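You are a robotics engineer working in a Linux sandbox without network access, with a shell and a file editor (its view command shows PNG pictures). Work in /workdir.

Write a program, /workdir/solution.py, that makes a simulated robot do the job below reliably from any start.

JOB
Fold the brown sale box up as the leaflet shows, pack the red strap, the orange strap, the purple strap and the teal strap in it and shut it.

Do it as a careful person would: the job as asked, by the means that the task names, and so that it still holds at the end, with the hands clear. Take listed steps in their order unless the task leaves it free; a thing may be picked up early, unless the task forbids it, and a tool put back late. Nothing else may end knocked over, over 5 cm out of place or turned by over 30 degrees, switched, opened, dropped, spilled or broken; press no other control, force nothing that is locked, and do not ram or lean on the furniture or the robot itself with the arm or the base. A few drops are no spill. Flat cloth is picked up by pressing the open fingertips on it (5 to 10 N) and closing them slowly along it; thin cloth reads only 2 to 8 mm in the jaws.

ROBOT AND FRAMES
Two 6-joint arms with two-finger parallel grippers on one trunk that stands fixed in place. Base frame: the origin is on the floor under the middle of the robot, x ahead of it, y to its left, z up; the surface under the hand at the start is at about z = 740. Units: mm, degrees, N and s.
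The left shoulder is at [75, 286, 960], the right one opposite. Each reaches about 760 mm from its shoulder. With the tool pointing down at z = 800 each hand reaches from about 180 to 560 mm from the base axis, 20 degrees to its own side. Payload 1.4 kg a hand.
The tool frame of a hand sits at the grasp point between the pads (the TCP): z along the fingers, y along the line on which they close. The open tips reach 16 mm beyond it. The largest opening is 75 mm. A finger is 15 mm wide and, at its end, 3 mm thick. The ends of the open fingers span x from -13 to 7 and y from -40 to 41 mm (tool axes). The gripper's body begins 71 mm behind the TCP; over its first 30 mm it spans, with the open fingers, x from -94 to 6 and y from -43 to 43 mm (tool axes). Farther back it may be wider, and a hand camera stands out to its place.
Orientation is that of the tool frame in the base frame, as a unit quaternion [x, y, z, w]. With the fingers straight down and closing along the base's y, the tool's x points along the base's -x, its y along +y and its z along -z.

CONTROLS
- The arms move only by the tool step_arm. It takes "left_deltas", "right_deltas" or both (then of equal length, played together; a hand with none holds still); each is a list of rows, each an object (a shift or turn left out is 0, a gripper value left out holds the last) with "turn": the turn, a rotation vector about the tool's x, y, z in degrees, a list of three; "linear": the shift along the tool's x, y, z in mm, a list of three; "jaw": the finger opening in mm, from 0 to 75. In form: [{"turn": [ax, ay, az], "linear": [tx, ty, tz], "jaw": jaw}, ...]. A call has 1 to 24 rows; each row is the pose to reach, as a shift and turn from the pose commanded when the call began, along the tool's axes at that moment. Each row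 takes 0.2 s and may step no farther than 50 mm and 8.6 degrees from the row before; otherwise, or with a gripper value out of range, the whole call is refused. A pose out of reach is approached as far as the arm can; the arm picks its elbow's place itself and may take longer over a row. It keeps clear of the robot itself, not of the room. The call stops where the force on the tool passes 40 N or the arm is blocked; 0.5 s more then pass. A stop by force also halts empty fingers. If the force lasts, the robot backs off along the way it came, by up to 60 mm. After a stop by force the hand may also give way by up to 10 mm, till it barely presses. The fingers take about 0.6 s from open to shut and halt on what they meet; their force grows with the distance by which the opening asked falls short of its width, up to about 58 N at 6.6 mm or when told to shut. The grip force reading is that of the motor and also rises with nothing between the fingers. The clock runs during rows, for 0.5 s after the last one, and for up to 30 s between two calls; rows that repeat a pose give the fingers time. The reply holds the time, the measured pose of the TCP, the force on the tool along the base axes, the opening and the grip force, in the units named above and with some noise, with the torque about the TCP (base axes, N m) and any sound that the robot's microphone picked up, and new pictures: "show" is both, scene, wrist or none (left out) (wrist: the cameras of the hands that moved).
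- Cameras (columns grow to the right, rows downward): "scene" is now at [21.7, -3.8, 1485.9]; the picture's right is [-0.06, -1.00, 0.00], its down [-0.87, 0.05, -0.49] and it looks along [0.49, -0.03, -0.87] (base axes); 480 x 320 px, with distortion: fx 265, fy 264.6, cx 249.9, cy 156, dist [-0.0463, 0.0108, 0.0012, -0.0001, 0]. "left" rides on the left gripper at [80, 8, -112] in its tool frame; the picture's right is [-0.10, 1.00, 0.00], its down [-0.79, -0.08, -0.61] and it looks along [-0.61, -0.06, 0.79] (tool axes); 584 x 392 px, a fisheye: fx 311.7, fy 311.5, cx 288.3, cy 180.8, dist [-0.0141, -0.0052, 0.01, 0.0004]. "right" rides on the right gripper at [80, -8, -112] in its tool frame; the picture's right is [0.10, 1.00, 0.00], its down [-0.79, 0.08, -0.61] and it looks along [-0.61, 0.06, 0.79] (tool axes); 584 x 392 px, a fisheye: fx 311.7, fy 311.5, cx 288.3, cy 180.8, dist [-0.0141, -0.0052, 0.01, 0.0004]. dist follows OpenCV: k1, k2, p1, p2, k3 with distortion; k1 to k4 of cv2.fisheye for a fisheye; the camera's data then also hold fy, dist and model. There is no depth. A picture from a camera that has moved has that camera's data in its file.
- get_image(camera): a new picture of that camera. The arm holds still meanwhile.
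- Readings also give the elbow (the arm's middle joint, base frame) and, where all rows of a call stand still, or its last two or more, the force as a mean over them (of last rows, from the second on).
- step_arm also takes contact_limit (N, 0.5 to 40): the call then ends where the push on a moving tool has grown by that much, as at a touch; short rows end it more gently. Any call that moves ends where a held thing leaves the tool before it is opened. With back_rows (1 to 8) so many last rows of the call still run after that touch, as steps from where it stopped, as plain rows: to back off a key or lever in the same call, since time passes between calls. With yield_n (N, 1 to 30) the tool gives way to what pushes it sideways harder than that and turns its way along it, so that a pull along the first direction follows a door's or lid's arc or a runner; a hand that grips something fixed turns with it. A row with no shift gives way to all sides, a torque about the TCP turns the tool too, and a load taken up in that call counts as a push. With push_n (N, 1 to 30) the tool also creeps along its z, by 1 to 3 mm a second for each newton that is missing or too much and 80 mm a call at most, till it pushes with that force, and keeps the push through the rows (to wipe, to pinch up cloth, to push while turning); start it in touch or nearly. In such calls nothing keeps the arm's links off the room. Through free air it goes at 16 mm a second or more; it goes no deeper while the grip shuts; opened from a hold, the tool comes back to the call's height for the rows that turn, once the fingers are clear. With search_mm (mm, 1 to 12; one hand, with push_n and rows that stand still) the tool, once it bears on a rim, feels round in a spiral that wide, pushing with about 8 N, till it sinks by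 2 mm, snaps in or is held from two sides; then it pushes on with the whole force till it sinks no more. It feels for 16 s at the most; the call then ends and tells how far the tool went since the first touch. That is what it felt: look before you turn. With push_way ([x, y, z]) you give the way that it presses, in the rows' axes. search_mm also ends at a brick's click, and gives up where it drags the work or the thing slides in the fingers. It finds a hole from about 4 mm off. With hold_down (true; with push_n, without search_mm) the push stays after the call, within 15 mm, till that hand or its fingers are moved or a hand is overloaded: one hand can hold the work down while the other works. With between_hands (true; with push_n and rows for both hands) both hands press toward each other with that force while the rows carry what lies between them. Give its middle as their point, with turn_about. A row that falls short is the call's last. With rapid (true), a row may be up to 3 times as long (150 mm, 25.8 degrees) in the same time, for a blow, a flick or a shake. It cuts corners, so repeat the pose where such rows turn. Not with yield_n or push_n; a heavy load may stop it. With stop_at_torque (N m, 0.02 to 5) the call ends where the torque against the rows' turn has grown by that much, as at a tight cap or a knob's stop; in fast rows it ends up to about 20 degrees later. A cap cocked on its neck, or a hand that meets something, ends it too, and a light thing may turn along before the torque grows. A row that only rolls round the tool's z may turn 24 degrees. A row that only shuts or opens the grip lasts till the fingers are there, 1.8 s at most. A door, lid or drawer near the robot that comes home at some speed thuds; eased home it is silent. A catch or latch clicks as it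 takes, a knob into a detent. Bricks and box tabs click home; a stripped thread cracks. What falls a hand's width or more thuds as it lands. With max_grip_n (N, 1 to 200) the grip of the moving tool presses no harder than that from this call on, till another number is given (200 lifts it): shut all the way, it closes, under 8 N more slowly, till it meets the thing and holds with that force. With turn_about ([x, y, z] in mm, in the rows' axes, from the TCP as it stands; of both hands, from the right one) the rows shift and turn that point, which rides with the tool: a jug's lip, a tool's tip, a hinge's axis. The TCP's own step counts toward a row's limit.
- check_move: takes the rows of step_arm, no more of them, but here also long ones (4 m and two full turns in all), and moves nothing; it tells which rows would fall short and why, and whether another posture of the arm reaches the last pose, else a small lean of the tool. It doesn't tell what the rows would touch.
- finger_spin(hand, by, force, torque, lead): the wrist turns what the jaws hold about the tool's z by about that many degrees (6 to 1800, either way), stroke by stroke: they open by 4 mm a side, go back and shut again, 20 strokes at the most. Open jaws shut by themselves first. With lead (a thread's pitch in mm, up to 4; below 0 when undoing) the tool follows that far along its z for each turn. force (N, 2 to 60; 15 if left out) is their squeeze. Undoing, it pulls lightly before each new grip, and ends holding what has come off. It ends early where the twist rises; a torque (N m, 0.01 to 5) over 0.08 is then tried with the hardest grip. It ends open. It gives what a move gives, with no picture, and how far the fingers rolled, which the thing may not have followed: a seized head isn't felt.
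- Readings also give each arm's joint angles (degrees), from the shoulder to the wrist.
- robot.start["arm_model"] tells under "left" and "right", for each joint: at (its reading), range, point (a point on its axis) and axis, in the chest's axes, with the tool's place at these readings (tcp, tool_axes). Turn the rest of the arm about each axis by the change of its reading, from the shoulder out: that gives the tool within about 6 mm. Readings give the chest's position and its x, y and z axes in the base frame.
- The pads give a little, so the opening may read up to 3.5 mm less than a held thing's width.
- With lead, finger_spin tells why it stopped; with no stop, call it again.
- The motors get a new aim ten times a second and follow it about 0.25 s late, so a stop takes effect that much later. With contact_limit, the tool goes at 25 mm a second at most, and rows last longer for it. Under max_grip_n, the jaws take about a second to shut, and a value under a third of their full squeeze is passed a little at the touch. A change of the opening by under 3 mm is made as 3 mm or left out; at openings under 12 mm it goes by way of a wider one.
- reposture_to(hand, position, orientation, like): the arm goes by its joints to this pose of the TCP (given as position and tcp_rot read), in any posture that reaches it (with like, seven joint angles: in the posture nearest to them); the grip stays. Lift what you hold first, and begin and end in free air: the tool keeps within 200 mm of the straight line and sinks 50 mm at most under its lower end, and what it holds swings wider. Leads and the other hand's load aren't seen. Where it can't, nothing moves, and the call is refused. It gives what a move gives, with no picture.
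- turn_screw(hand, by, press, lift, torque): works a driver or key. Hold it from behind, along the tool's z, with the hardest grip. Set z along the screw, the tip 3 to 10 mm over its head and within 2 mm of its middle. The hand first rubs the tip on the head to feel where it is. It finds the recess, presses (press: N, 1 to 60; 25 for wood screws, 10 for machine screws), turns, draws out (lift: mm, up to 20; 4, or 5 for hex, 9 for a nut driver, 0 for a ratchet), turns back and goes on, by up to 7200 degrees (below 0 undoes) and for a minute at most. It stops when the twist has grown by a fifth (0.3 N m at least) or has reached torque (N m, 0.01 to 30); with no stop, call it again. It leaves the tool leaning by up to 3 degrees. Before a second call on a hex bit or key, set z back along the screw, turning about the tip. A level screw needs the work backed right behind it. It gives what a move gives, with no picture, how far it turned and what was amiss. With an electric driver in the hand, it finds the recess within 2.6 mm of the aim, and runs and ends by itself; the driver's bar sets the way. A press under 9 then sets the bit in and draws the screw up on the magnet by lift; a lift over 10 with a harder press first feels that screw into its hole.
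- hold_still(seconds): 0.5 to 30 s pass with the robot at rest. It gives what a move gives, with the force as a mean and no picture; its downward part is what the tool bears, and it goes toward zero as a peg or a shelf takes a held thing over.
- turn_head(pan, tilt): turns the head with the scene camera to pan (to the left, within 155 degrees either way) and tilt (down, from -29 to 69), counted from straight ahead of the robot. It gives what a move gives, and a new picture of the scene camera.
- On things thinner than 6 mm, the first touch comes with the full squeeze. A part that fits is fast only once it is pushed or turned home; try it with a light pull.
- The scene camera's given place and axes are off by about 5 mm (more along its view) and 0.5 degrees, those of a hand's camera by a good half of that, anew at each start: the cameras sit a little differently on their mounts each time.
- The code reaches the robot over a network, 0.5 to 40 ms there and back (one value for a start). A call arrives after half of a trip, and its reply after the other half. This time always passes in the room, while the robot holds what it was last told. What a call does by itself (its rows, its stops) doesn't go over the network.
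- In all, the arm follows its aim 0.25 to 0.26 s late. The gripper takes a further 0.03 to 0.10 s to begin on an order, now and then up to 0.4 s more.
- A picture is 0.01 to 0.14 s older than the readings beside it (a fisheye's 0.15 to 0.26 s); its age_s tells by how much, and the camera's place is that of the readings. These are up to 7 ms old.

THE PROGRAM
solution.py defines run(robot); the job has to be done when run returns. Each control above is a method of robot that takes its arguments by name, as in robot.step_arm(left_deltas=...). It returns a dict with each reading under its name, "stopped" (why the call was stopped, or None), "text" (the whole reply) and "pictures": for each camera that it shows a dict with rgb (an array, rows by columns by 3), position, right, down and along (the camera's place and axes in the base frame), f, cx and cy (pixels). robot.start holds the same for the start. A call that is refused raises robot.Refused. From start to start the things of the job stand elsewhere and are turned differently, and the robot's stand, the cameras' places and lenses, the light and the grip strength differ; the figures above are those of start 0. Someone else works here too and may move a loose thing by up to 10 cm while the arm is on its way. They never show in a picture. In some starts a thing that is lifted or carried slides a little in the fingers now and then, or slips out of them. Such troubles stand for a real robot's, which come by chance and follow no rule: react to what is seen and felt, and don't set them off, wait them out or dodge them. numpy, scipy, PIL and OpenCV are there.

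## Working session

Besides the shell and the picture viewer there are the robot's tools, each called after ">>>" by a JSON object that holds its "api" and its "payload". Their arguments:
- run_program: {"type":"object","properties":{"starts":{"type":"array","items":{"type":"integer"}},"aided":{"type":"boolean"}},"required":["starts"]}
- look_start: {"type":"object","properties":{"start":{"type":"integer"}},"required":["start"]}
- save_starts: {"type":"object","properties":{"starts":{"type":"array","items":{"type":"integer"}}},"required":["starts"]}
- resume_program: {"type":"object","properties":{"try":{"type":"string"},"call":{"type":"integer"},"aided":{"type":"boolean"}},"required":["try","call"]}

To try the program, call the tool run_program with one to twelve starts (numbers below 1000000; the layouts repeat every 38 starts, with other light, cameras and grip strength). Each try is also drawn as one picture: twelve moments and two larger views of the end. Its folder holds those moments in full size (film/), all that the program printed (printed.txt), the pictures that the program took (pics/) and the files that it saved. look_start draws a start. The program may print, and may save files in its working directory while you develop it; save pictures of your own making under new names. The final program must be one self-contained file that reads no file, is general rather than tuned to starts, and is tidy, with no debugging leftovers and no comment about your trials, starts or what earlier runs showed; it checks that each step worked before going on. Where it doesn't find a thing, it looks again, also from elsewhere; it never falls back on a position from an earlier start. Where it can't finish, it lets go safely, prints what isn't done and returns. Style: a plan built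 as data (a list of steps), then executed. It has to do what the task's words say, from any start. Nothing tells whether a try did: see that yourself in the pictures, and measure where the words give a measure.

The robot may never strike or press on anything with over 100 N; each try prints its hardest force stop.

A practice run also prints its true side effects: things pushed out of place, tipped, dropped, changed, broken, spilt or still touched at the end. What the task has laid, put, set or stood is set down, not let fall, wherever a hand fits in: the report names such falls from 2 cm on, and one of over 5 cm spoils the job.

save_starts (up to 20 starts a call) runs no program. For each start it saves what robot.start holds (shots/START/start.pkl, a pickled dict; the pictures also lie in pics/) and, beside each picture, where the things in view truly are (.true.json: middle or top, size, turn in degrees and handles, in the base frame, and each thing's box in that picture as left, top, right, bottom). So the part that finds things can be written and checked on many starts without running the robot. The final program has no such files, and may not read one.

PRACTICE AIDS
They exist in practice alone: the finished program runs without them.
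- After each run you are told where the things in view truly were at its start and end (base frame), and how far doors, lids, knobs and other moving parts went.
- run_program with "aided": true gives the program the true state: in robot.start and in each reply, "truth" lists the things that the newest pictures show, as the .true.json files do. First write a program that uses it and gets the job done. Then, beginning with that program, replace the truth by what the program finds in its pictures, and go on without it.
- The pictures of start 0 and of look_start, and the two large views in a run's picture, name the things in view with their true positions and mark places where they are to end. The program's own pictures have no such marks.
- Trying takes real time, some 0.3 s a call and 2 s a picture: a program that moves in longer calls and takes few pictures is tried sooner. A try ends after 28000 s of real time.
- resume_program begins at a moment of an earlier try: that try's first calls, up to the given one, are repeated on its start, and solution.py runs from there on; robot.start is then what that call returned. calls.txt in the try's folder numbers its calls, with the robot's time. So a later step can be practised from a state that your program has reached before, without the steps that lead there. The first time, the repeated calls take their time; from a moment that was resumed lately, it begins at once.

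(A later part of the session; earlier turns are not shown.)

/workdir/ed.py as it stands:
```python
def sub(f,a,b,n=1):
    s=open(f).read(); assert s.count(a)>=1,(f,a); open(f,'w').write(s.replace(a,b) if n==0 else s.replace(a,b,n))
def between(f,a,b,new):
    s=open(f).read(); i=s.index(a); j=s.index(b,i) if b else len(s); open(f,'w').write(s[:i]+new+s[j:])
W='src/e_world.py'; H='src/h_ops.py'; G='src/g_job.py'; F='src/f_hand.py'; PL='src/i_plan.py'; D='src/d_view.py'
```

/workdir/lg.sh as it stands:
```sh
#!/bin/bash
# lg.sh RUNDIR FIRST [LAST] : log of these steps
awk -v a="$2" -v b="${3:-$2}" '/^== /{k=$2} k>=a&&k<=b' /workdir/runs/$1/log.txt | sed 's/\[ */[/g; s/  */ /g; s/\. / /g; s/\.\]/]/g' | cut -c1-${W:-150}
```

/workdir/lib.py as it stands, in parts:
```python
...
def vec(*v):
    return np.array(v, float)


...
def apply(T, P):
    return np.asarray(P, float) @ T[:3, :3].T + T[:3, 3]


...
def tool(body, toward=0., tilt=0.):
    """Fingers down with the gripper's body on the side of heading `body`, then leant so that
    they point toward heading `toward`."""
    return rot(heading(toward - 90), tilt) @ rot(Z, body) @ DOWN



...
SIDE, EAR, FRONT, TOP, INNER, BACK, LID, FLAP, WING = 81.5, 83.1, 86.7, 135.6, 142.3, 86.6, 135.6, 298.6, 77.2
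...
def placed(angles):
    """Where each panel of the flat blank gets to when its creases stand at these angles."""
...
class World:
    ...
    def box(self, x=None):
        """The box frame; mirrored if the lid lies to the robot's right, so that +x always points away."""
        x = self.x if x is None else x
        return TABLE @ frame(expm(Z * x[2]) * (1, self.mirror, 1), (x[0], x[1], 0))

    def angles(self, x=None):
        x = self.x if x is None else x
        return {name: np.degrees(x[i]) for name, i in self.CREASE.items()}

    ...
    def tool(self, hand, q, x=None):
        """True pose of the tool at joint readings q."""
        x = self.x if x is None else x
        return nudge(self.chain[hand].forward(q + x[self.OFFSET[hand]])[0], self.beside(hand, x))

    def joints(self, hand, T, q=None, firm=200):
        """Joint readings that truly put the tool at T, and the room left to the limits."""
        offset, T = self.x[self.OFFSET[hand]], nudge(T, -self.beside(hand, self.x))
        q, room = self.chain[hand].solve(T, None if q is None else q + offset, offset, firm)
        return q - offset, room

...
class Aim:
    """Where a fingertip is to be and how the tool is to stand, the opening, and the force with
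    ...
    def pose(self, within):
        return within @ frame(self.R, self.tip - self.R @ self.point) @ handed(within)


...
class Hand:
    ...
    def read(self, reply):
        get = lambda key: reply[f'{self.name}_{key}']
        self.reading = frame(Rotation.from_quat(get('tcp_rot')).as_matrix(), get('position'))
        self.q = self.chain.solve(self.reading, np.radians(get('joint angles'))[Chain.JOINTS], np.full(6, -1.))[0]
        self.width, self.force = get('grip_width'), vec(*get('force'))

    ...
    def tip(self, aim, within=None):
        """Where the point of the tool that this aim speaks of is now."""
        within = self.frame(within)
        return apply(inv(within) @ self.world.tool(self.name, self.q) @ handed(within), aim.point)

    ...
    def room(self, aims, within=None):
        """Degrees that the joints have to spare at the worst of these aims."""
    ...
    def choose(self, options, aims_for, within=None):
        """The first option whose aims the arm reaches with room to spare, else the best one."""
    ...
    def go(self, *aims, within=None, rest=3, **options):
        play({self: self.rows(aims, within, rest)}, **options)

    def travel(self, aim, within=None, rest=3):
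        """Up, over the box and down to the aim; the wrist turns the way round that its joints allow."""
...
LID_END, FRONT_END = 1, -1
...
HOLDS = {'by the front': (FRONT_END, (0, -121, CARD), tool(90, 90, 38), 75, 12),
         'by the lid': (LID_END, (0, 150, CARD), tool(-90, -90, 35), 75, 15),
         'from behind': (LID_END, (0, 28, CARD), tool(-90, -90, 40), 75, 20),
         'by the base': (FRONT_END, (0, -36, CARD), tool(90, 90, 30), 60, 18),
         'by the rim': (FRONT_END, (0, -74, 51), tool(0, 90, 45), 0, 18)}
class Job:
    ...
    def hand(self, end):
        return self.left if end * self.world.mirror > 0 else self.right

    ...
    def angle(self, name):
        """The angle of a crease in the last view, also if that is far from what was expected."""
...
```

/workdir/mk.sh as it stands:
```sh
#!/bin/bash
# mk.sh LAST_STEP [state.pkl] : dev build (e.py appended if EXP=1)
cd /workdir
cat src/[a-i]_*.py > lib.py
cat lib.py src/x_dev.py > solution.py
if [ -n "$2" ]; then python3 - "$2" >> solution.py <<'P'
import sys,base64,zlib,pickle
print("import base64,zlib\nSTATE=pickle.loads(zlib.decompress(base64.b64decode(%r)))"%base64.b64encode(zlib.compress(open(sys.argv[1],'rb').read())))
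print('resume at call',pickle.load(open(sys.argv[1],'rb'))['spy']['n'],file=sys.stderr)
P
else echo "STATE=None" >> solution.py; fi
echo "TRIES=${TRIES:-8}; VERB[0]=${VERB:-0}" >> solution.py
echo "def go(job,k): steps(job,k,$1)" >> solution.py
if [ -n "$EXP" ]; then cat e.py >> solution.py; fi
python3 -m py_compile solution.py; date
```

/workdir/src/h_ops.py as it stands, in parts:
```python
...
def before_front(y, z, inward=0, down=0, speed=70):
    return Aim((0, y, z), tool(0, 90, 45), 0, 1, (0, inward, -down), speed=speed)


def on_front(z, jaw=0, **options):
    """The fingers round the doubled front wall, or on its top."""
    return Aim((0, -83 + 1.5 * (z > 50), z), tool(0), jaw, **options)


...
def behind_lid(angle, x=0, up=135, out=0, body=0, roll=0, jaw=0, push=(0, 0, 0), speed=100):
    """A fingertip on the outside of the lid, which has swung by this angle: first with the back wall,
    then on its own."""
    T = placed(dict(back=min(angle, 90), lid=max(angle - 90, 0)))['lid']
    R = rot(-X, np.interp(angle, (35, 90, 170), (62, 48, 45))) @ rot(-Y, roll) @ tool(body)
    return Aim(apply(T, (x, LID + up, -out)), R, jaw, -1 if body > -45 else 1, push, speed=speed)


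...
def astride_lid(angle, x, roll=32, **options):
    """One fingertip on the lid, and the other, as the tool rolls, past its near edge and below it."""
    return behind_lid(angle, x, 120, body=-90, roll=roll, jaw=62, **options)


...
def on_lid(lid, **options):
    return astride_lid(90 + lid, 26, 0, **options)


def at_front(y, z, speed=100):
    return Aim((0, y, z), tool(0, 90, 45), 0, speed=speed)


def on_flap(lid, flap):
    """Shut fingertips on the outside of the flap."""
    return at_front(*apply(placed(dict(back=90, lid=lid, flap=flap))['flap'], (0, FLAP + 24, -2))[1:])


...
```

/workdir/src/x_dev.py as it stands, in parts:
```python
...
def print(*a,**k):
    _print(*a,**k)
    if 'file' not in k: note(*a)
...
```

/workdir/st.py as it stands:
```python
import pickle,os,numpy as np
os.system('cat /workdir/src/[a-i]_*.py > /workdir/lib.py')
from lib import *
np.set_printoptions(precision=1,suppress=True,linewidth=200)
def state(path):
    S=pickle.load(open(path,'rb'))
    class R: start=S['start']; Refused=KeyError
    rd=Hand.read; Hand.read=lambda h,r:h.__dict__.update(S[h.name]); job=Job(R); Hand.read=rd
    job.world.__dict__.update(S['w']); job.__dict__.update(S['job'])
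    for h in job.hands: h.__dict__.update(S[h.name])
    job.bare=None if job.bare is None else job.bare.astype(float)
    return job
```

View /workdir/tmp.png

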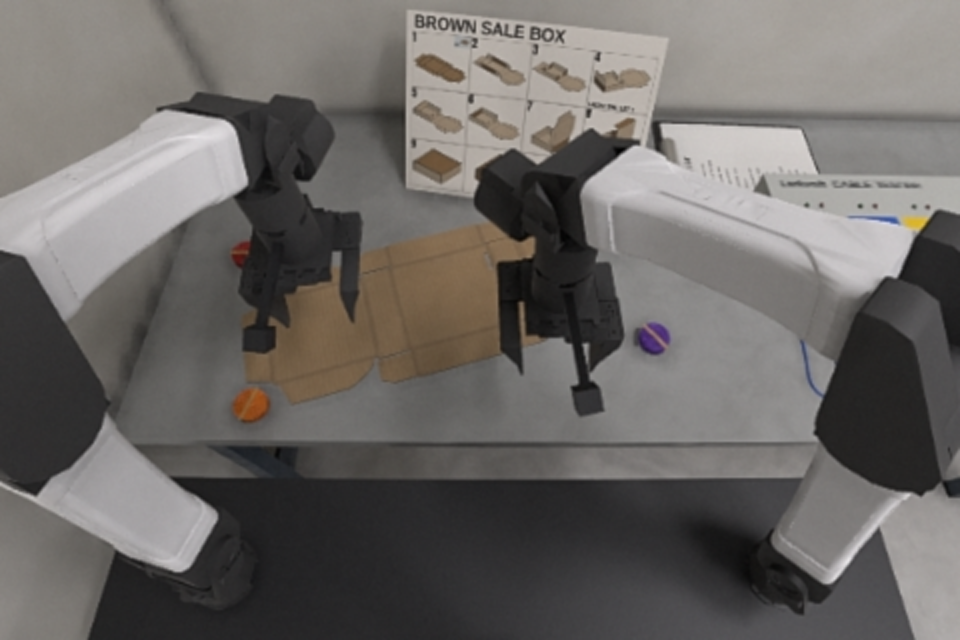

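```bash
cd /workdir && ./mk.sh 21 && sed -n 480,735p src/h_ops.py
```

```text
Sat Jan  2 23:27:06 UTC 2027
    the creases, and is kept from sinking to them, so that the top's crease gives before the inner wall's.
    Returns whether that has gone easily."""
    radius = lambda a: np.interp(a, (0, 30), (90, 84))
    hand.travel(before_front(-212, 50, speed=200), rest=0)
    hand.world.expect('front', 50, 15)
    hand.go(before_front(-208, 8))
    hand.settle()
    hand.go(before_front(-200, 3), before_front(-180, 3), *[
        before_front(-FRONT - radius(a) * cos(a), 1.4 + radius(max(a, 30)) * sin(a))
        for a in (8, 15, 25, 40, 55, 70, 85, 97)], rest=1)
    for name in ('top', 'inner'):
        hand.world.expect(name, 23, 10)
    for farther in (0, 6, 12):
        higher = .7 * farther
        for inside, z, inward, down in ((-6, 61, 0, 0), (2, 61, 3, 2), (8, 58, 6, 6), (14, 53, 7, 8)):
            aim = before_front(inside + farther - FRONT, z + higher, inward, down, 40)
            hand.go(aim, rest=1)
            higher += max(0, z + 5 + .5 * farther - hand.tip(aim)[2])
        if hand.tip(aim)[1] > 14 - FRONT:
            hand.go(before_front(26 - FRONT, 53, 4, 7, 40), rest=2)
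            break
    hand.go(before_front(-FRONT, 66), before_front(-FRONT - 35, 66), before_front(-FRONT - 75, 70), rest=0)
    return not farther


def wipe_over(hand):
    """Wipes the top and the inner wall down over the ears with one finger, while the other backs the front wall."""
    wipe = lambda inside, z, tilt, clear, push=(0, 0), speed=40: Aim(
        (0, inside - FRONT, z), tool(0, 90, tilt), (inside + clear) / cos(tilt), 1, (0, *push), speed=speed)
    hand.travel(wipe(-75, 70, 45, 115, speed=100), rest=0)
    for name, angle in dict(front=50, top=35, inner=45).items():
        hand.world.expect(name, angle, 20)
    hand.go(wipe(-20, 72, 45, 60, (1, 0), 70), wipe(10, 74, 45, 30, (3, -1), 70), rest=1, max_grip_n=25)
    for place in ((25, 74, 45, 12, (3, -3.5)), (30, 68, 40, 7, (2, -4.3)), (34, 59, 30, 5, (.8, -5)),
                  (35, 50, 21, 3, (0, -5)), (34, 41, 13, 1.4, (0, -5)), (32, 28, 6, 1.4, (0, -5)), (25, 16, 0, 1.4, (0, -4))):
        hand.go(wipe(*place), rest=2)
    if hand.tip(on_front(15))[2] > 27:
        raise Trouble('the inner wall does not go down')


def catch_tabs(hand):
    """Squeezes the inner wall against the front wall, and eases it down till its tabs catch in their slots."""
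    hand.clicks = 0
    for squeeze in (45, 50, 58):
        if not CARD < hand.width < 30:
            raise Trouble('the doubled wall is not between the fingers')
        hand.go(Aim((0, -FRONT - CARD / 2, 15), tool(0), 0, -1, speed=40), rest=10, max_grip_n=squeeze)
        for ease in (15, 7):
            hand.go(on_front(15), rest=5, max_grip_n=ease)
        hand.go(on_front(8, push=-10 * Z, speed=15))
        if hand.clicks:
            break
    hand.go(on_front(9, hand.width + 21), max_grip_n=25)
    hand.go(on_front(75, hand.jaw))


def true_sides(job):
    """A struggle with the front wall spreads the side walls, which lifts the ears."""
    for side in (-1, 1):
        true_up(job, side)
    face_front(job)


def roll_front(job):
    """Rolls the front wall over the ears, and presses on its top till the tabs of the inner wall click home."""
    world, hand = job.world, face_front(job)
    rest = job.angle('front')
    if rest < 82:
        if rest > 28 or not break_top(hand):
            true_sides(job)
        wipe_over(hand)
        catch_tabs(hand)
    hand.go(on_front(90, 75))
    for name in ('top', 'inner', 'side+', 'side-', 'front ear+', 'front ear-'):
        world.expect(name, 90, 1.5)
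    world.expect('front', 70, 25)
    if not job.sees(hand) or job.angle('front') < 82:
        for name, angle in dict(front=50, top=40, inner=60).items():
            world.expect(name, angle, 20)
        raise Trouble('the front wall has sprung back')
    for force in (23, 27, 30):
        hand.go(on_front(70), rest=5)
        hand.settle()
        hand.go(on_front(53, speed=40), on_front(53, push=-force * Z))
        stands = hand.tip(on_front(53))[2] > 40
        hand.go(on_front(53), on_front(90, speed=100), rest=1)
        if not stands:
            world.expect('front', 50, 25)
            raise Trouble('the front wall does not stand')
        if hand.clicks:
            return
    raise Trouble('the tabs of the inner wall did not click home')


def behind_lid(angle, x=0, up=135, out=0, body=0, roll=0, jaw=0, push=(0, 0, 0), speed=100):
    """A fingertip on the outside of the lid, which has swung by this angle: first with the back wall,
    then on its own."""
    T = placed(dict(back=min(angle, 90), lid=max(angle - 90, 0)))['lid']
    R = rot(-X, np.interp(angle, (35, 90, 170), (62, 48, 45))) @ rot(-Y, roll) @ tool(body)
    return Aim(apply(T, (x, LID + up, -out)), R, jaw, -1 if body > -45 else 1, push, speed=speed)


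def get_under_lid(job, hand):
    low = job.angle('back') - 8
    hand.travel(Aim((0, 330, 110), behind_lid(0).R, 0))
    hand.go(Aim((0, 320, min(behind_lid(low).tip[2], 110)), behind_lid(0).R, 0, speed=100), rest=1)
    return np.linspace(low, 85, 6)


def raise_back(job):
    """Lifts the lid off the table by a wing, then pushes the back wall upright from behind."""
    world, hand = job.world, job.hold('by the base')

    def at_wing(angle, jaw, up=0, wide=0, speed=100):
        R = tool(-90, 90, np.interp(angle, (0, 68), (-15, 10)))
        return Aim(apply(placed(dict(back=angle))['lid'], (.5 - WING - wide / 2, 240, 24)) + (12 - up) * R[:, 2],
                   R, jaw + wide, speed=speed)

    wide = (WING_EDGE - WING) * cos(world.angles()['wing-'])
    if job.angle('back') < 10:
        hand.travel(at_wing(0, 30, 60, wide, 200))
        job.look(hand)
        hand.go(at_wing(0, 30, 0, wide))
        hand.go(at_wing(0, 0, speed=30), rest=7, max_grip_n=15)
        hand.finish_shutting(7)
        world.expect('back', 17, 8)
        world.expect('wing-', 55, 8)
        hand.go(*[at_wing(angle, 0) for angle in np.linspace(0, 68, 7)[1:]], rest=8)
        hand.go(*[at_wing(angle, 0) for angle in (55, 41, 28)], at_wing(28, 30, 0, wide, 50))
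        hand.go(at_wing(28, 30, 70, wide))
        job.look(hand)
        if job.angle('back') < 10:
            raise Trouble('the lid has not come off the table')
    angles = get_under_lid(job, hand)
    world.expect('back', 38, 12)
    hand.go(*[behind_lid(angle) for angle in (*angles, 100)], rest=20)
    hand.go(*[behind_lid(angle) for angle in (80, 60, 40, 28)], Aim((0, 330, 110), behind_lid(0).R, 0))
    job.survey()
    if job.angle('back') < 25:
        raise Trouble('the back wall has not been up')


def pack(job, colour):
    """Lays a strap flat in a free corner of the box."""
    world = job.world
    if not any(hand.carries for hand in job.hands):
        make_handy(job, colour)
    hand = next((hand for hand in job.hands if hand.carries), None) or job.nearest(job.strap(colour))
    end = LID_END if hand is job.hand(LID_END) else FRONT_END
    corners = [vec(30 * side, 30 * row * end, CARD) for row in (1, -1) for side in (1, -1)]
    corner = next(c for c in corners if all(np.linalg.norm(c - taken) > 1 for taken in job.packed.values()))
    body = -45 * end
    if not hand.carries:
        pick(job, hand, colour, (0, 8, 16, 24, 30), corner, body)
    carry(hand, corner, body)
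    job.look(hand)
    set_down(hand, corner, body)
    seen = world.find_strap(job.look(hand), colour)
    seen = job.strap(colour) if seen is None else seen
    if np.linalg.norm(apply(inv(world.box()) @ TABLE, seen) - corner) > 18:
        raise Trouble(f'the {colour} strap does not lie in its corner')
    job.packed[colour] = corner


def astride_lid(angle, x, roll=32, **options):
    """One fingertip on the lid, and the other, as the tool rolls, past its near edge and below it."""
    return behind_lid(angle, x, 120, body=-90, roll=roll, jaw=62, **options)


def lid_lags(hand, angle, aim):
    """Goes to an aim that puts the lid at this angle; returns how far short of that the lid has stopped."""
    hand.go(aim)
    return (hand.tip(aim) - aim.tip) @ (0, sin(angle), -cos(angle))


def tuck_wing(job, hand):
    """Swings the lid over, while the hand's second finger bends the springy near wing in past the side wall."""
    hand.go(*[behind_lid(angle) for angle in get_under_lid(job, hand)], behind_lid(90, -20, 130, body=-40),
            behind_lid(95, -40, 125, body=-90), astride_lid(105, -52, 10), astride_lid(115, -52))
    job.world.expect('back', 65, 25)
    job.world.expect('lid', 40, 30)
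    for x in (-22, -18, -14):
        pushing = lambda angle, **options: astride_lid(angle, x, push=4 * X, **options)
        hand.go(astride_lid(115, -38, push=2 * X, speed=50), pushing(115, speed=50))
        if all(lid_lags(hand, angle, pushing(angle)) < 10 for angle in (128, 137, 145, 152)):
            hand.go(astride_lid(152, -32), astride_lid(152, -32, -5), astride_lid(152, 26, -5), rest=0)
            return
        hand.go(pushing(128), pushing(115), astride_lid(115, -52))
    raise Trouble('the wing does not go in')


def on_lid(lid, **options):
    return astride_lid(90 + lid, 26, 0, **options)


def at_front(y, z, speed=100):
    return Aim((0, y, z), tool(0, 90, 45), 0, speed=speed)


def on_flap(lid, flap):
    """Shut fingertips on the outside of the flap."""
    return at_front(*apply(placed(dict(back=90, lid=lid, flap=flap))['flap'], (0, FLAP + 24, -2))[1:])


def tuck_flap(hand, guide, lid):
    """The guide bends the flap inward and goes down with it, till its edge is inside the front wall."""
    guide.go(at_front(-135, 62), at_front(-135, on_flap(lid, 35).tip[2] + 15))
    hand.go(on_lid(lid, speed=50), rest=1)
    guide.go(*[on_flap(lid, flap) for flap in (35, 55, 75, 90, 100, 108)], rest=2)
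    lids = np.arange(lid, 82, 1.5)
    play({hand: hand.rows([on_lid(lid, push=-3 * Z) for lid in lids]), guide: guide.rows([on_flap(lid, 108) for lid in lids])})
    guide.go(at_front(-90, 66, 50), at_front(-140, 90), rest=0)


def flap_is_out(world, view):
    """Whether card shows farther out before the middle of the front wall than at its ends."""
    strips = np.meshgrid((-78, -72, 72, 78, -30, -10, 10, 30), np.arange(-125, -60), [0], indexing='ij')
    strips = apply(inv(TABLE) @ world.box(), np.stack(strips, -1)[:, :, 0])
    ends, middle = world.from_above(view, view.mask('card'), 45, strips).sum(1).reshape(2, -1).mean(1)
    return middle - ends > 7


def shut(job):
    """Brings the lid down with its wings and its flap inside.  The near wing, which presses against
    its side wall, keeps it shut."""
    world, hand, guide = job.world, job.hand(LID_END), job.hand(FRONT_END)
    lid = job.angle('back') + job.angle('lid') - 90
    if lid < 52:
        tuck_wing(job, job.hold('by the rim'))
        guide.go(at_front(-74, 51), at_front(-78, 62, 50), rest=1)
        lid = 65
    else:
        job.alone(guide).travel(at_front(-135, 62))
        if world.angles()['flap'] < 60:
            guide.go(at_front(-135, 10), *[at_front(y, z, 50) for y, z in ((-95, 10), (-95, 56), (-84, 72), (-82, 85), (-135, 85))])
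            lid = 66
        hand.travel(on_lid(lid - 15))
    for name, angle, spread in (('back', 90, 8), ('lid', 70, 20), ('wing-', 88, 2)):
        world.expect(name, angle, spread)
    if lid < 80:
        tuck_flap(hand, guide, lid)
    hand.go(on_lid(82), on_lid(91), on_lid(91, push=-8 * Z), rest=20)
    hand.go(on_lid(91), on_lid(91, out=10, speed=30), on_lid(91, out=40), rest=0)
    world.expect('lid', 88, 8)
    world.expect('flap', 90, 2)
    view = job.survey()
    if job.angle('back') + job.angle('lid') > 168 and flap_is_out(world, view):
        for name, angle in dict(back=90, lid=86, flap=45).items():
            world.expect(name, angle, 2)
        raise Trouble('the flap lies outside the front wall')
    if job.angle('back') + job.angle('lid') < 170:
        raise Trouble('the lid has sprung open')
```

>>> {"api": "run_program", "payload": {"starts": [33], "aided": true}}

```text
start 33: the program ran to its end; ended at 1200 s after 662 calls; force stops 0; side effects: sale box roll is still touched; picture: runs/136_start33/film.png
truly, at the start (base frame, mm): brown sale box middle [490.0, 85.0, 741.0], turned 17.0 degrees; red strap middle [565.0, 443.0, 750.0], turned 90.0 degrees; brown sale box inside top [490.0, 87.0, 743.0], turned 17.0 degrees; orange strap middle [291.0, 370.0, 750.0], turned -16.0 degrees; purple strap middle [403.0, -241.0, 750.0], turned -143.0 degrees; teal strap middle [601.0, -218.0, 750.0], turned -158.0 degrees; brown sale box left lid wing middle [333.0, 267.0, 741.0], turned to 0.0 degrees (shut 90.0, open 0.0); brown sale box left back ear middle [356.0, 159.0, 741.0], turned to 0.0 degrees (shut 90.0, open 0.0); brown sale box lid middle [426.0, 293.0, 741.0], turned to 0.0 degrees (shut 90.0,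 open 0.0); brown sale box back wall middle [457.0, 191.0, 741.0], turned to -0.0 degrees (shut 90.0, open 0.0); brown sale box left front ear middle [422.0, -54.0, 741.0], turned to -0.0 degrees (shut 90.0, open 0.0); brown sale box left side middle [389.0, 54.0, 741.0], turned to 0.0 degrees (shut 90.0, open 0.0); brown sale box lid flap middle [395.0, 389.0, 741.0], turned to 0.0 degrees (shut 90.0, open 0.0); brown sale box right lid wing middle [516.0, 324.0, 741.0], turned to 0.0 degrees (shut 90.0, open 0.0); brown sale box right back ear middle [558.0, 222.0, 741.0], turned to 0.0 degrees (shut 90.0, open 0.0); brown sale box front wall middle [523.0, -21.0, 741.0], turned to -0.0 degrees (shut 90.0, open 0.0)
truly, at the end (base frame, mm): brown sale box middle [403.0, -53.0, 741.0], turned -6.0 degrees; red strap middle [437.0, -21.0, 753.0], turned 21.0 degrees; brown sale box inside top [403.0, -52.0, 743.0], turned -6.0 degrees; orange strap middle [373.0, -20.0, 753.0], turned -85.0 degrees; purple strap middle [423.0, -86.0, 753.0], turned -110.0 degrees; teal strap middle [366.0, -82.0, 753.0], turned -128.0 degrees; brown sale box wall top middle [394.0, -136.0, 790.0], turned to 94.9 degrees (shut 90.0, open 0.0); brown sale box front wall middle [393.0, -140.0, 766.0], turned to 89.5 degrees (shut 90.0, open 0.0); brown sale box inner wall middle [394.0, -133.0, 766.0], turned to 84.2 degrees (shut 90.0, open 0.0); brown sale box left front ear middle [342.0, -131.0, 766.0], turned to 89.6 degrees (shut 90.0, open 0.0); brown sale box right side middle [484.0, -62.0, 766.0], turned to 89.8 degrees (shut 90.0, open 0.0); brown sale box left side middle [322.0, -45.0, 766.0], turned to 89.8 degrees (shut 90.0, open 0.0); brown sale box left back ear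 middle [357.0, 31.0, 766.0], turned to 99.3 degrees (shut 90.0, open 0.0); brown sale box right back ear middle [466.0, 25.0, 766.0], turned to 86.7 degrees (shut 90.0, open 0.0); brown sale box back wall middle [414.0, 53.0, 756.0], turned to 35.3 degrees (shut 90.0, open 0.0); brown sale box lid flap middle [430.0, 193.0, 877.0], turned to 96.8 degrees (shut 90.0, open 0.0)
truly, parts that move: brown sale box left lid wing turns from 90 (shut) to 0 (open) degrees: 0 at the start, 0 to 99.7 on the way, 49.1 at the end; brown sale box left back ear turns from 90 (shut) to 0 (open) degrees: 0 at the start, -31.1 to 172 on the way, 99.3 at the end; brown sale box lid turns from 90 (shut) to 0 (open) degrees: 0 at the start, -0.8 to 9.3 on the way, -0.8 at the end; brown sale box back wall turns from 90 (shut) to 0 (open) degrees: -0 at the start, -1.2 to 38.8 on the way, 35.3 at the end; brown sale box left front ear turns from 90 (shut) to 0 (open) degrees: -0 at the start, -30.8 to 172 on the way, 89.6 at the end; brown sale box left side turns from 90 (shut) to 0 (open) degrees: 0 at the start, 0 to 149.9 on the way, 89.8 at the end; brown sale box lid flap turns from 90 (shut) to 0 (open) degrees: 0 at the start, 0 to 172 on the way, 96.8 at the end; brown sale box right lid wing turns from 90 (shut) to 0 (open) degrees: 0 at the start, 0 to 171.5 on the way, 95.7 at the end
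Trouble in "shut the lid": the left hand does not reach that far
Trouble in "shut the lid": the left hand does not reach that far
Trouble in "shut the lid": the left hand does not reach that far
Trouble in "shut the lid": the left hand does not reach that far
Trouble in "shut the lid": the left hand does not reach that far
Trouble in "shut the lid": the left hand does not reach that far
Trouble in "shut the lid": the left hand does not reach that far
Trouble in "shut the lid": the left hand does not reach that far
FAILED 21 shut the lid
```

```bash
cd /workdir; W=230 ./lg.sh 136_start33 21 | head -40; grep "^==" runs/136_start33/log.txt | cut -c1-150
```

```text
== 21 shut the lid | call 570 t1024 
 v78 r 0.96 box [404.1 -51 -6.3] err [1.1 2 -0.3] 
 574 r d[-2.1 -3 -4.2] F[-2 -0 20] w0 g1 T 90 I 89
Trouble in "shut the lid": the left hand does not reach that far
 v79 s 0.99 box [404.2 -52.9 -5.1] err [1.2 0.1 0.9] 
 v80 r 0.95 box [402.3 -49.7 -5.6] err [-0.7 3.3 0.4] 
 587 r d[1.8 -3.2 -5.3] F[0 0 20] w0 g0 
Trouble in "shut the lid": the left hand does not reach that far
 v81 s 0.99 box [403.8 -52.6 -5.2] err [0.8 0.4 0.8] 
 v82 r 0.96 box [401 -49.8 -5.7] err [-2 3.2 0.3] 
 600 r d[3.2 -4.6 -5.5] F[-1 2 20] w0 g0 
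Trouble in "shut the lid": the left hand does not reach that far
 v83 s 0.98 box [403.3 -51.9 -4.9] err [0.3 1.1 1.1] 
 v84 r 0.93 box [404.9 -49.1 -5.3] err [1.9 3.9 0.7] 
 613 r d[2.6 -2.6 -6.8] F[4 -0 18] w0 g0 
Trouble in "shut the lid": the left hand does not reach that far
 v85 s 0.98 box [403.3 -51.9 -5 ] err [0.3 1.1 1 ] 
 v86 r 0.90 box [404.5 -50.5 -5.3] err [1.5 2.5 0.7] 
 625 r d[-0.1 -2.9 -5.6] F[2 -0 19] w0 g0 
Trouble in "shut the lid": the left hand does not reach that far
 v87 s 0.98 box [403.3 -51.9 -5 ] err [0.3 1.1 1 ] | off: I 90(85)
 v88 r 0.93 box [403.6 -50.5 -5.4] err [0.6 2.5 0.6] | off: I 90(85)
 638 r d[-2.6 -2.5 -6.7] F[1 -0 18] w0 g0 T 95 I 84
Trouble in "shut the lid": the left hand does not reach that far
 v89 s 0.97 box [403.3 -52 -5 ] err [0.3 1 1 ] | off: T 89(95) I 90(84)
 v90 r 0.94 box [403.3 -50.6 -5.3] err [0.3 2.4 0.7] | off: T 90(95) I 90(84)
 649 r d[-1.7 -3.6 -6.4] F[-0 -1 19] w0 g0 
Trouble in "shut the lid": the left hand does not reach that far
 v91 s 0.98 box [403.2 -52.1 -5.1] err [0.2 0.9 0.9] | off: T 89(95) I 90(84)
 v92 r 0.92 box [403.5 -50.6 -5.3] err [0.5 2.4 0.7] | off: T 89(95) I 90(84)
 662 r d[0.7 -2.2 -6.6] F[1 -1 20] w0 g0 
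Trouble in "shut the lid": the left hand does not reach that far
FAILED 21 shut the lid
== 0 find the box and the straps | call 0 t0 
== 1 move the straps out of the way | call 24 t44 edge 256.0 end 571.0 work [397. -39.   0.]
== 2 slide the blank within reach | call 64 t96 
== 3 fold the far side up | call 85 t130 
== 4 fold the near side up | call 146 t246 
== 5 crease the top of the front wall | call 219 t367 
== 6 turn the far back ear in | call 234 t398 
== 7 turn the near back ear in | call 246 t428 
== 8 turn the far front ear in | call 259 t450 
== 9 turn the near front ear in | call 275 t490 
== 10 set the near side upright | call 285 t509 
== 11 set the far side upright | call 295 t527 
== 12 roll the front wall over the ears and lock it | call 299 t534 
== 13 crease the flap | call 341 t609 
== 14 crease the far wing | call 387 t697 
== 15 crease the near wing | call 437 t784 
== 16 fold the back wall up | call 465 t833 
== 17 pack the red strap | call 483 t882 
== 18 pack the orange strap | call 498 t914 
== 19 pack the purple strap | call 538 t967 
== 20 pack the teal strap | call 554 t998 
== 21 shut the lid | call 570 t1024 
```

```bash
cd /workdir && cat > t33.py <<'E'
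from st import *
import sys
job=state('runs/136_start33/s21.pkl')
h=job.left; w=job.world
h.against_body=lambda p:0
print(w.x[:3]*(1,1,57.3),w.angles()['back'])
aims=dict(t=Aim((0, 330, 110), behind_lid(0).R, 0),u=Aim((0, 320, min(behind_lid(27).tip[2], 110)), behind_lid(0).R, 0),
 **{'b%d'%a:behind_lid(a) for a in (27,38,50,62,73,85)},c=behind_lid(90, -20, 130, body=-40),d=behind_lid(95, -40, 125, body=-90),e=astride_lid(105, -52, 10),f=astride_lid(115, -52),
 **{'p%d'%a:astride_lid(a,-18) for a in (115,128,145,152)},g=astride_lid(152, -32, -5),h=astride_lid(152, 26, -5),l65=on_lid(65),l91=on_lid(91))
for x in ([403,-52,-5.3],[397,-39,0],[397,-39,-5],[397,-90,0],[397,-90,-5],[420,-90,5],[397,-130,-5]):
    w.x[:3]=vec(*x)/(1,1,57.3)
    print(x,' '.join('%s %.0f'%(k,h.room([a])) for k,a in aims.items()))
w.x[:3]=vec(403,-52,-5.3)/(1,1,57.3)
for k,a in aims.items(): print(k,np.degrees(w.joints('left',a.pose(w.box()))[0]))
E
python3 t33.py; for r in runs/12[0-9]_* runs/135_*; do grep -h -A1 "^== 21" $r/log.txt | grep -o "box \[[^]]*\]" | head -1; done | tr '\n' ' '
```

```text
[404.6 -52.4  -6.3] 38.78565755205182
[403, -52, -5.3] t -9 u -3 b27 16 b38 18 b50 22 b62 26 b73 30 b85 33 c 37 d 45 e 30 f 17 p115 23 p128 26 p145 28 p152 29 g 49 h 47 l65 51 l91 52
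[397, -39, 0] t 3 u 9 b27 28 b38 28 b50 30 b62 33 b73 37 b85 41 c 44 d 43 e 25 f 16 p115 20 p128 24 p145 27 p152 28 g 49 h 49 l65 54 l91 55
[397, -39, -5] t -10 u -4 b27 15 b38 16 b50 21 b62 25 b73 29 b85 33 c 38 d 45 e 28 f 14 p115 20 p128 22 p145 25 p152 26 g 49 h 47 l65 51 l91 52
[397, -90, 0] t 16 u 23 b27 27 b38 27 b50 30 b62 34 b73 38 b85 43 c 47 d 49 e 33 f 26 p115 30 p128 34 p145 38 p152 40 g 54 h 52 l65 57 l91 58
[397, -90, -5] t 3 u 9 b27 27 b38 27 b50 30 b62 33 b73 37 b85 39 c 42 d 47 e 34 f 24 p115 29 p128 32 p145 36 p152 37 g 51 h 49 l65 53 l91 54
[420, -90, 5] t 26 u 28 b27 27 b38 28 b50 31 b62 36 b73 40 b85 45 c 49 d 50 e 36 f 31 p115 35 p128 39 p145 44 p152 46 g 56 h 54 l65 59 l91 60
[397, -130, -5] t 13 u 20 b27 26 b38 27 b50 30 b62 34 b73 38 b85 43 c 45 d 50 e 41 f 32 p115 37 p128 42 p145 46 p152 47 g 53 h 48 l65 55 l91 56
t [-16.2  65.4  54.3  97.   35.4 -44.9]
u [-15.   66.5  58.2  90.6  34.7 -43.2]
b27 [ -6.5  57.7  74.2  71.6  30.7 -29.2]
b38 [ -3.9  51.9  76.9  70.1  30.6 -24. ]
b50 [  0.2  45.1  79.9  65.9  32.6 -15. ]
b62 [ 5.2 40.1 81.3 61.7 35.2 -5.7]
b73 [10.3 37.2 81.2 58.1 38.2  2.5]
b85 [16.  36.1 79.8 54.9 42.  10.6]
c [ 22.2  29.8  84.7  50.5  44.7 -21.2]
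d [ 28.2  17.9 100.2  41.5  46.9 -63.3]
e [ 38.    4.9 121.6  17.4  58.7 -47. ]
f [ 51.9   3.6 134.7 -10.3  87.3 -33. ]
p115 [ 47.6   8.5 129.   -9.4  83.8 -35.6]
p128 [ 50.6  13.7 126.3 -11.6  86.4 -34.1]
p145 [ 53.5  20.8 123.5 -15.5  89.  -32.7]
p152 [ 54.4  23.7 122.6 -17.4  89.8 -32.3]
g [ 41.5  30.8  97.1  28.2  51.  -51.7]
h [ 37.3  41.5  78.8  38.9  49.2 -56.7]
l65 [ 38.8  38.4  86.5  28.4  53.3 -51.9]
l91 [ 40.2  45.   88.1  19.9  54.3 -50.7]
box [407.3  21.8  -0.3] box [ 427.6 -127.8   -1.3] box [419.3 -95.3  -1.6] box [393.5 -92.6   0.2] box [397.8 -92.2  -4. ] box [410.1  19.1   3.7] box [ 404.2 -129.8   -0.9] box [394.4 -91.8  -3.6] box [402.4 -90.1  -2.3] box [402.2 -91.4   0. ] box [402.7 -92.4  -2.8] box [399.7 -92.4  -2.7] box [ 402.2 -126.9   -2.1] box [394.3 -89.2  -1.4] box [ 405.7 -128.7   -2.2] box [401.9 -92.6  -2. ] box [399.8 -91.2  -1.1] box [ 402.4 -126.1   -1.1] box [ 396.9 -122.4    0.7] box [403.2 -92.9  -3.6] box [408.  -89.5  -1.4] box [403.3 -93.2  -1.1] box [ 397.3 -122.5   -0.1] box [408.7 -90.8  -3.2] box [ 398.3 -129.3   -0.8] box [403.1 -32.5  -4.8] box [ 403.7 -130.5    0.9] box [399.5 -91.3  -3.3] box [395.7 -81.    0.8] box [ 392.3 -128.8   -0.8] box [ 402.2 -130.4   -3.8] box [ 398.5 -130.9   -2.5] box [ 424.4 -123.3   -0.2] box [396.7 113.1   2.7] box [396.7 -93.2  -1.8] box [389.9 -81.3   0.7] box [405.2 -39.7  -1.1] box [ 397.6 -136.8   -4.4] 
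```

```bash
cd /workdir && python3 - <<'E'
from ed import *
sub(H,'''def get_under_lid(job, hand):
    low = job.angle('back') - 8
    hand.travel(Aim((0, 330, 110), behind_lid(0).R, 0))
    hand.go(Aim((0, 320, min(behind_lid(low).tip[2], 110)), behind_lid(0).R, 0, speed=100), rest=1)
''','''def beyond_lid(hand, y=330, z=110, speed=200):
    """Past the lid's edge, with the tool laid back as far as the wrist allows."""
    return hand.choose([Aim((0, y, z), behind_lid(angle).R, 0, speed=speed) for angle in (0, 50, 70, 90)], lambda aim: [aim])


def get_under_lid(job, hand):
    low = job.angle('back') - 8
    hand.travel(beyond_lid(hand))
    hand.go(beyond_lid(hand, 320, min(behind_lid(low).tip[2], 110), 100), rest=1)
''')
sub(H,'''for angle in (80, 60, 40, 28)], Aim((0, 330, 110), behind_lid(0).R, 0))''','''for angle in (80, 60, 40, 28)], beyond_lid(hand))''')
E
cat > t33.py <<'E'
from st import *
import itertools,glob,re
works=set()
for f in glob.glob('runs/1[23][0-9]_*/log.txt'):
    m=re.search(r'work \[ *([-\d.]+) +([-\d.]+)',open(f).read())
    if m: works.add((round(float(m[1])),round(float(m[2])),f.split('/')[1]))
print(sorted(works))
job=state('runs/136_start33/s21.pkl'); w=job.world
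for h in job.hands: h.against_body=lambda p:0
def at_wing(angle, jaw, up=0, wide=0, speed=100):
    R = tool(-90, 90, np.interp(angle, (0, 68), (-15, 10)))
    return Aim(apply(placed(dict(back=angle))['lid'], (.5 - WING - wide / 2, 240, 24)) + (12 - up) * R[:, 2], R, jaw + wide, speed=speed)
L=dict(t=Aim((0, 330, 110), behind_lid(90).R, 0),u=Aim((0, 320, 85), behind_lid(90).R, 0),
 **{'b%d'%a:behind_lid(a) for a in (10,20,27,50,85,100)},c=behind_lid(90, -20, 130, body=-40),d=behind_lid(95, -40, 125, body=-90),e=astride_lid(105, -52, 10),f=astride_lid(115, -52),
 **{'p%d'%a:astride_lid(a,-18) for a in (115,152)},g=astride_lid(152, -32, -5),h=astride_lid(152, 26, -5),l65=on_lid(65),l91=on_lid(91),
 w0=at_wing(0,30,60),w1=at_wing(0,0),w68=at_wing(68,0),w28=at_wing(28,30,70),**{k:Aim(vec(*v[1])+up*Z,v[2],v[3]) for k,v in HOLDS.items() if v[0]==LID_END for up in (70,)})
Fr=dict(f1=before_front(-212,50),f2=before_front(-200,3),f3=before_front(-FRONT-75,70),o=on_front(130,75),o2=on_front(8),a=at_front(-135,62),a2=at_front(-135,10),a3=at_front(-140,90),fl=on_flap(65,108),**{k:Aim(vec(*v[1])+up*Z,v[2],v[3]) for k,v in HOLDS.items() if v[0]==FRONT_END for up in (70,)})
for mirror,ws in ((1,[(397,-30),(420,-30),(397,-90),(420,-90),(397,-125),(420,-125)]),(-1,[(397,113),(420,113),(397,20),(420,20),(397,-30)])):
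  w.mirror=mirror
  for x,y in ws:
    worst={}
    for dx,dy,yaw in itertools.product((-8,10),(-12,12),(-7,7)):
        w.x[:3]=x+dx,y+dy,np.radians(yaw)
        for end,A in ((LID_END,L),(FRONT_END,Fr)):
            for k,a in A.items(): worst[k]=min(worst.get(k,99),job.hand(end).room([a]))
    print(mirror,x,y,{k:round(v) for k,v in worst.items() if v<2})
E
python3 t33.py
```

```text
[(397, -125, '121_start13'), (397, -125, '124_start16'), (397, -125, '124_start4'), (397, -125, '124_start9'), (397, -125, '125_start19'), (397, -125, '125_start30'), (397, -125, '126_start31'), (397, -125, '126_start35'), (397, -125, '126_start37'), (397, -125, '135_start1'), (397, -125, '135_start37'), (397, -123, '124_start19'), (397, -123, '126_start36'), (397, -120, '125_start27'), (397, -90, '120_start3'), (397, -90, '120_start5'), (397, -90, '120_start8'), (397, -90, '121_start14'), (397, -90, '121_start15'), (397, -90, '121_start18'), (397, -90, '121_start3'), (397, -90, '124_start0'), (397, -90, '124_start2'), (397, -90, '124_start6'), (397, -90, '124_start7'), (397, -90, '125_start22'), (397, -90, '125_start25'), (397, -90, '125_start26'), (397, -90, '125_start28'), (397, -90, '125_start29'), (397, -90, '135_start20'), (397, -84, '126_start32'), (397, -84, '135_start21'), (397, -81, '126_start34'), (397, -39, '126_start29'), (397, -39, '126_start33'), (397, -39, '135_start23'), (397, -39, '136_start33'), (397, -36, '135_start33'), (397, 25, '120_start10'), (397, 25, '121_start10'), (397, 117, '135_start17'), (420, -125, '120_start12'), (420, -125, '135_start11'), (420, -90, '120_start24')]
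1 397 -30 {'t': -7, 'u': 0, 'b20': 2, 'b27': 2}
1 420 -30 {'t': -18, 'u': -8, 'b10': -5, 'b20': -5, 'b27': -5}
1 397 -90 {}
1 420 -90 {'t': -1, 'w68': -1}
1 397 -125 {'w68': -6}
1 420 -125 {'w68': -16}
-1 397 113 {}
-1 420 113 {'f1': -3}
-1 397 20 {'t': -2}
-1 420 20 {'t': -9, 'u': -2, 'b10': 0, 'b20': -1, 'b27': 0}
-1 397 -30 {'t': -15, 'u': -7, 'b10': -7, 'b20': -7, 'b27': -7, 'b50': 1, 'f': -2}
```

```bash
cd /workdir && python3 - <<'E'
from ed import *
sub(H,'''    return hand.choose([Aim((0, y, z), behind_lid(angle).R, 0, speed=speed) for angle in (0, 50, 70, 90)], lambda aim: [aim])
''','''    return hand.choose([Aim((0, y, z), tool(0, -90, tilt), 0, speed=speed) for tilt in (62, 54, 46, 38, 30)], lambda aim: [aim])
''')
E
cat > t33.py <<'E'
from st import *
import itertools
job=state('runs/136_start33/s21.pkl'); w=job.world; h=job.left
h.against_body=lambda p:0
print(np.abs(behind_lid(0).R-tool(0,-90,62)).max())
def at_wing(angle, jaw, up=0, wide=0, speed=100):
    R = tool(-90, 90, np.interp(angle, (0, 68), (-15, 10)))
    return Aim(apply(placed(dict(back=angle))['lid'], (.5 - WING - wide / 2, 240, 24)) + (12 - up) * R[:, 2], R, jaw + wide, speed=speed)
for x,y,yaw in itertools.product((420,430),(-125,-137),(-7,-3,0,4,7)):
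    w.x[:3]=x,y,np.radians(yaw)
    print(x,y,yaw,[round(h.room([at_wing(a,0)])) for a in (50,56,62,68)],np.degrees(w.joints('left',at_wing(68,0).pose(w.box()))[0]))
for x,y,yaw in ((403,-52,-6),(407,-18,-7),(430,-18,-7)):
    w.x[:3]=x,y,np.radians(yaw)
    print([round(h.room([Aim((0,330,110),tool(0,-90,t),0)])) for t in (62,54,46,38,30)])
E
python3 t33.py; for r in runs/12[0-9]_* runs/135_*; do grep -h -A12 "^== 16" $r/log.txt | grep -o "B [0-9]*([0-9]*)" | head -1; done | tr '\n' ' '
```

```text
1.0812989434095453e-16
420 -125 -7 [17, 12, 6, -1] [ 50.9  53.2  47.8  88.6  96.9 -51.1]
420 -125 -3 [17, 12, 5, -2] [ 51.7  54.   46.5  89.7  96.3 -46.4]
420 -125 0 [17, 11, 5, -3] [ 52.3  54.7  45.2  90.7  95.8 -42.8]
420 -125 4 [17, 11, 4, -4] [ 53.   55.9  43.1  92.1  95.1 -38.1]
420 -125 7 [17, 11, 4, -5] [ 53.6  56.9  41.1  93.3  94.6 -34.6]
420 -137 -7 [15, 10, 4, -4] [ 51.8  57.2  40.5  92.1  96.7 -50.2]
420 -137 -3 [15, 10, 3, -5] [ 52.6  58.2  38.6  93.5  96.1 -45.5]
420 -137 0 [16, 9, 2, -7] [ 53.2  59.1  36.9  94.7  95.6 -41.9]
420 -137 4 [15, 9, 2, -9] [ 53.9  60.7  33.9  96.5  94.9 -37.2]
420 -137 7 [15, 9, 1, -10] [ 54.4  62.2  31.   98.2  94.4 -33.7]
430 -125 -7 [16, 10, 5, -3] [ 50.   55.7  43.2  90.6  97.  -52. ]
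430 -125 -3 [16, 10, 4, -4] [ 50.8  56.6  41.7  91.8  96.4 -47.3]
430 -125 0 [16, 10, 3, -5] [ 51.4  57.3  40.3  92.9  95.9 -43.7]
430 -125 4 [16, 10, 3, -7] [ 52.1  58.7  37.8  94.5  95.2 -39. ]
430 -125 7 [16, 9, 2, -8] [ 52.6  59.9  35.5  95.9  94.7 -35.5]
430 -137 -7 [14, 8, 2, -7] [ 50.9  60.4  34.4  94.8  96.9 -51.1]
430 -137 -3 [14, 8, 1, -8] [ 51.7  61.6  32.2  96.4  96.3 -46.4]
430 -137 0 [14, 8, 1, -10] [ 52.2  62.8  29.9  97.9  95.8 -42.9]
430 -137 4 [14, 8, 0, -13] [ 53.   65.1  25.4 100.5  95.1 -38.2]
430 -137 7 [14, 7, -1, -16] [ 53.5  67.8  19.9 103.6  94.6 -34.7]
[-11, -2, 6, 11, 15]
[-30, -14, -5, 3, 8]
[-43, -30, -14, -4, 2]
B 22(0) B 20(0) B 17(0) B 22(0) B 21(0) B 20(21) B 21(0) B 21(0) B 20(0) B 20(0) B 18(0) B 21(0) B 21(0) B 21(0) B 21(0) B 22(0) B 21(0) B 20(0) B 21(0) B 18(0) B 21(0) B 21(0) B 21(0) B 21(0) B 21(0) B 22(0) B 21(0) B 21(0) B 20(0) B 18(0) B 20(0) B 20(0) B 18(0) B 21(0) B 21(0) B 21(0) B 21(0) B 22(0) 
```

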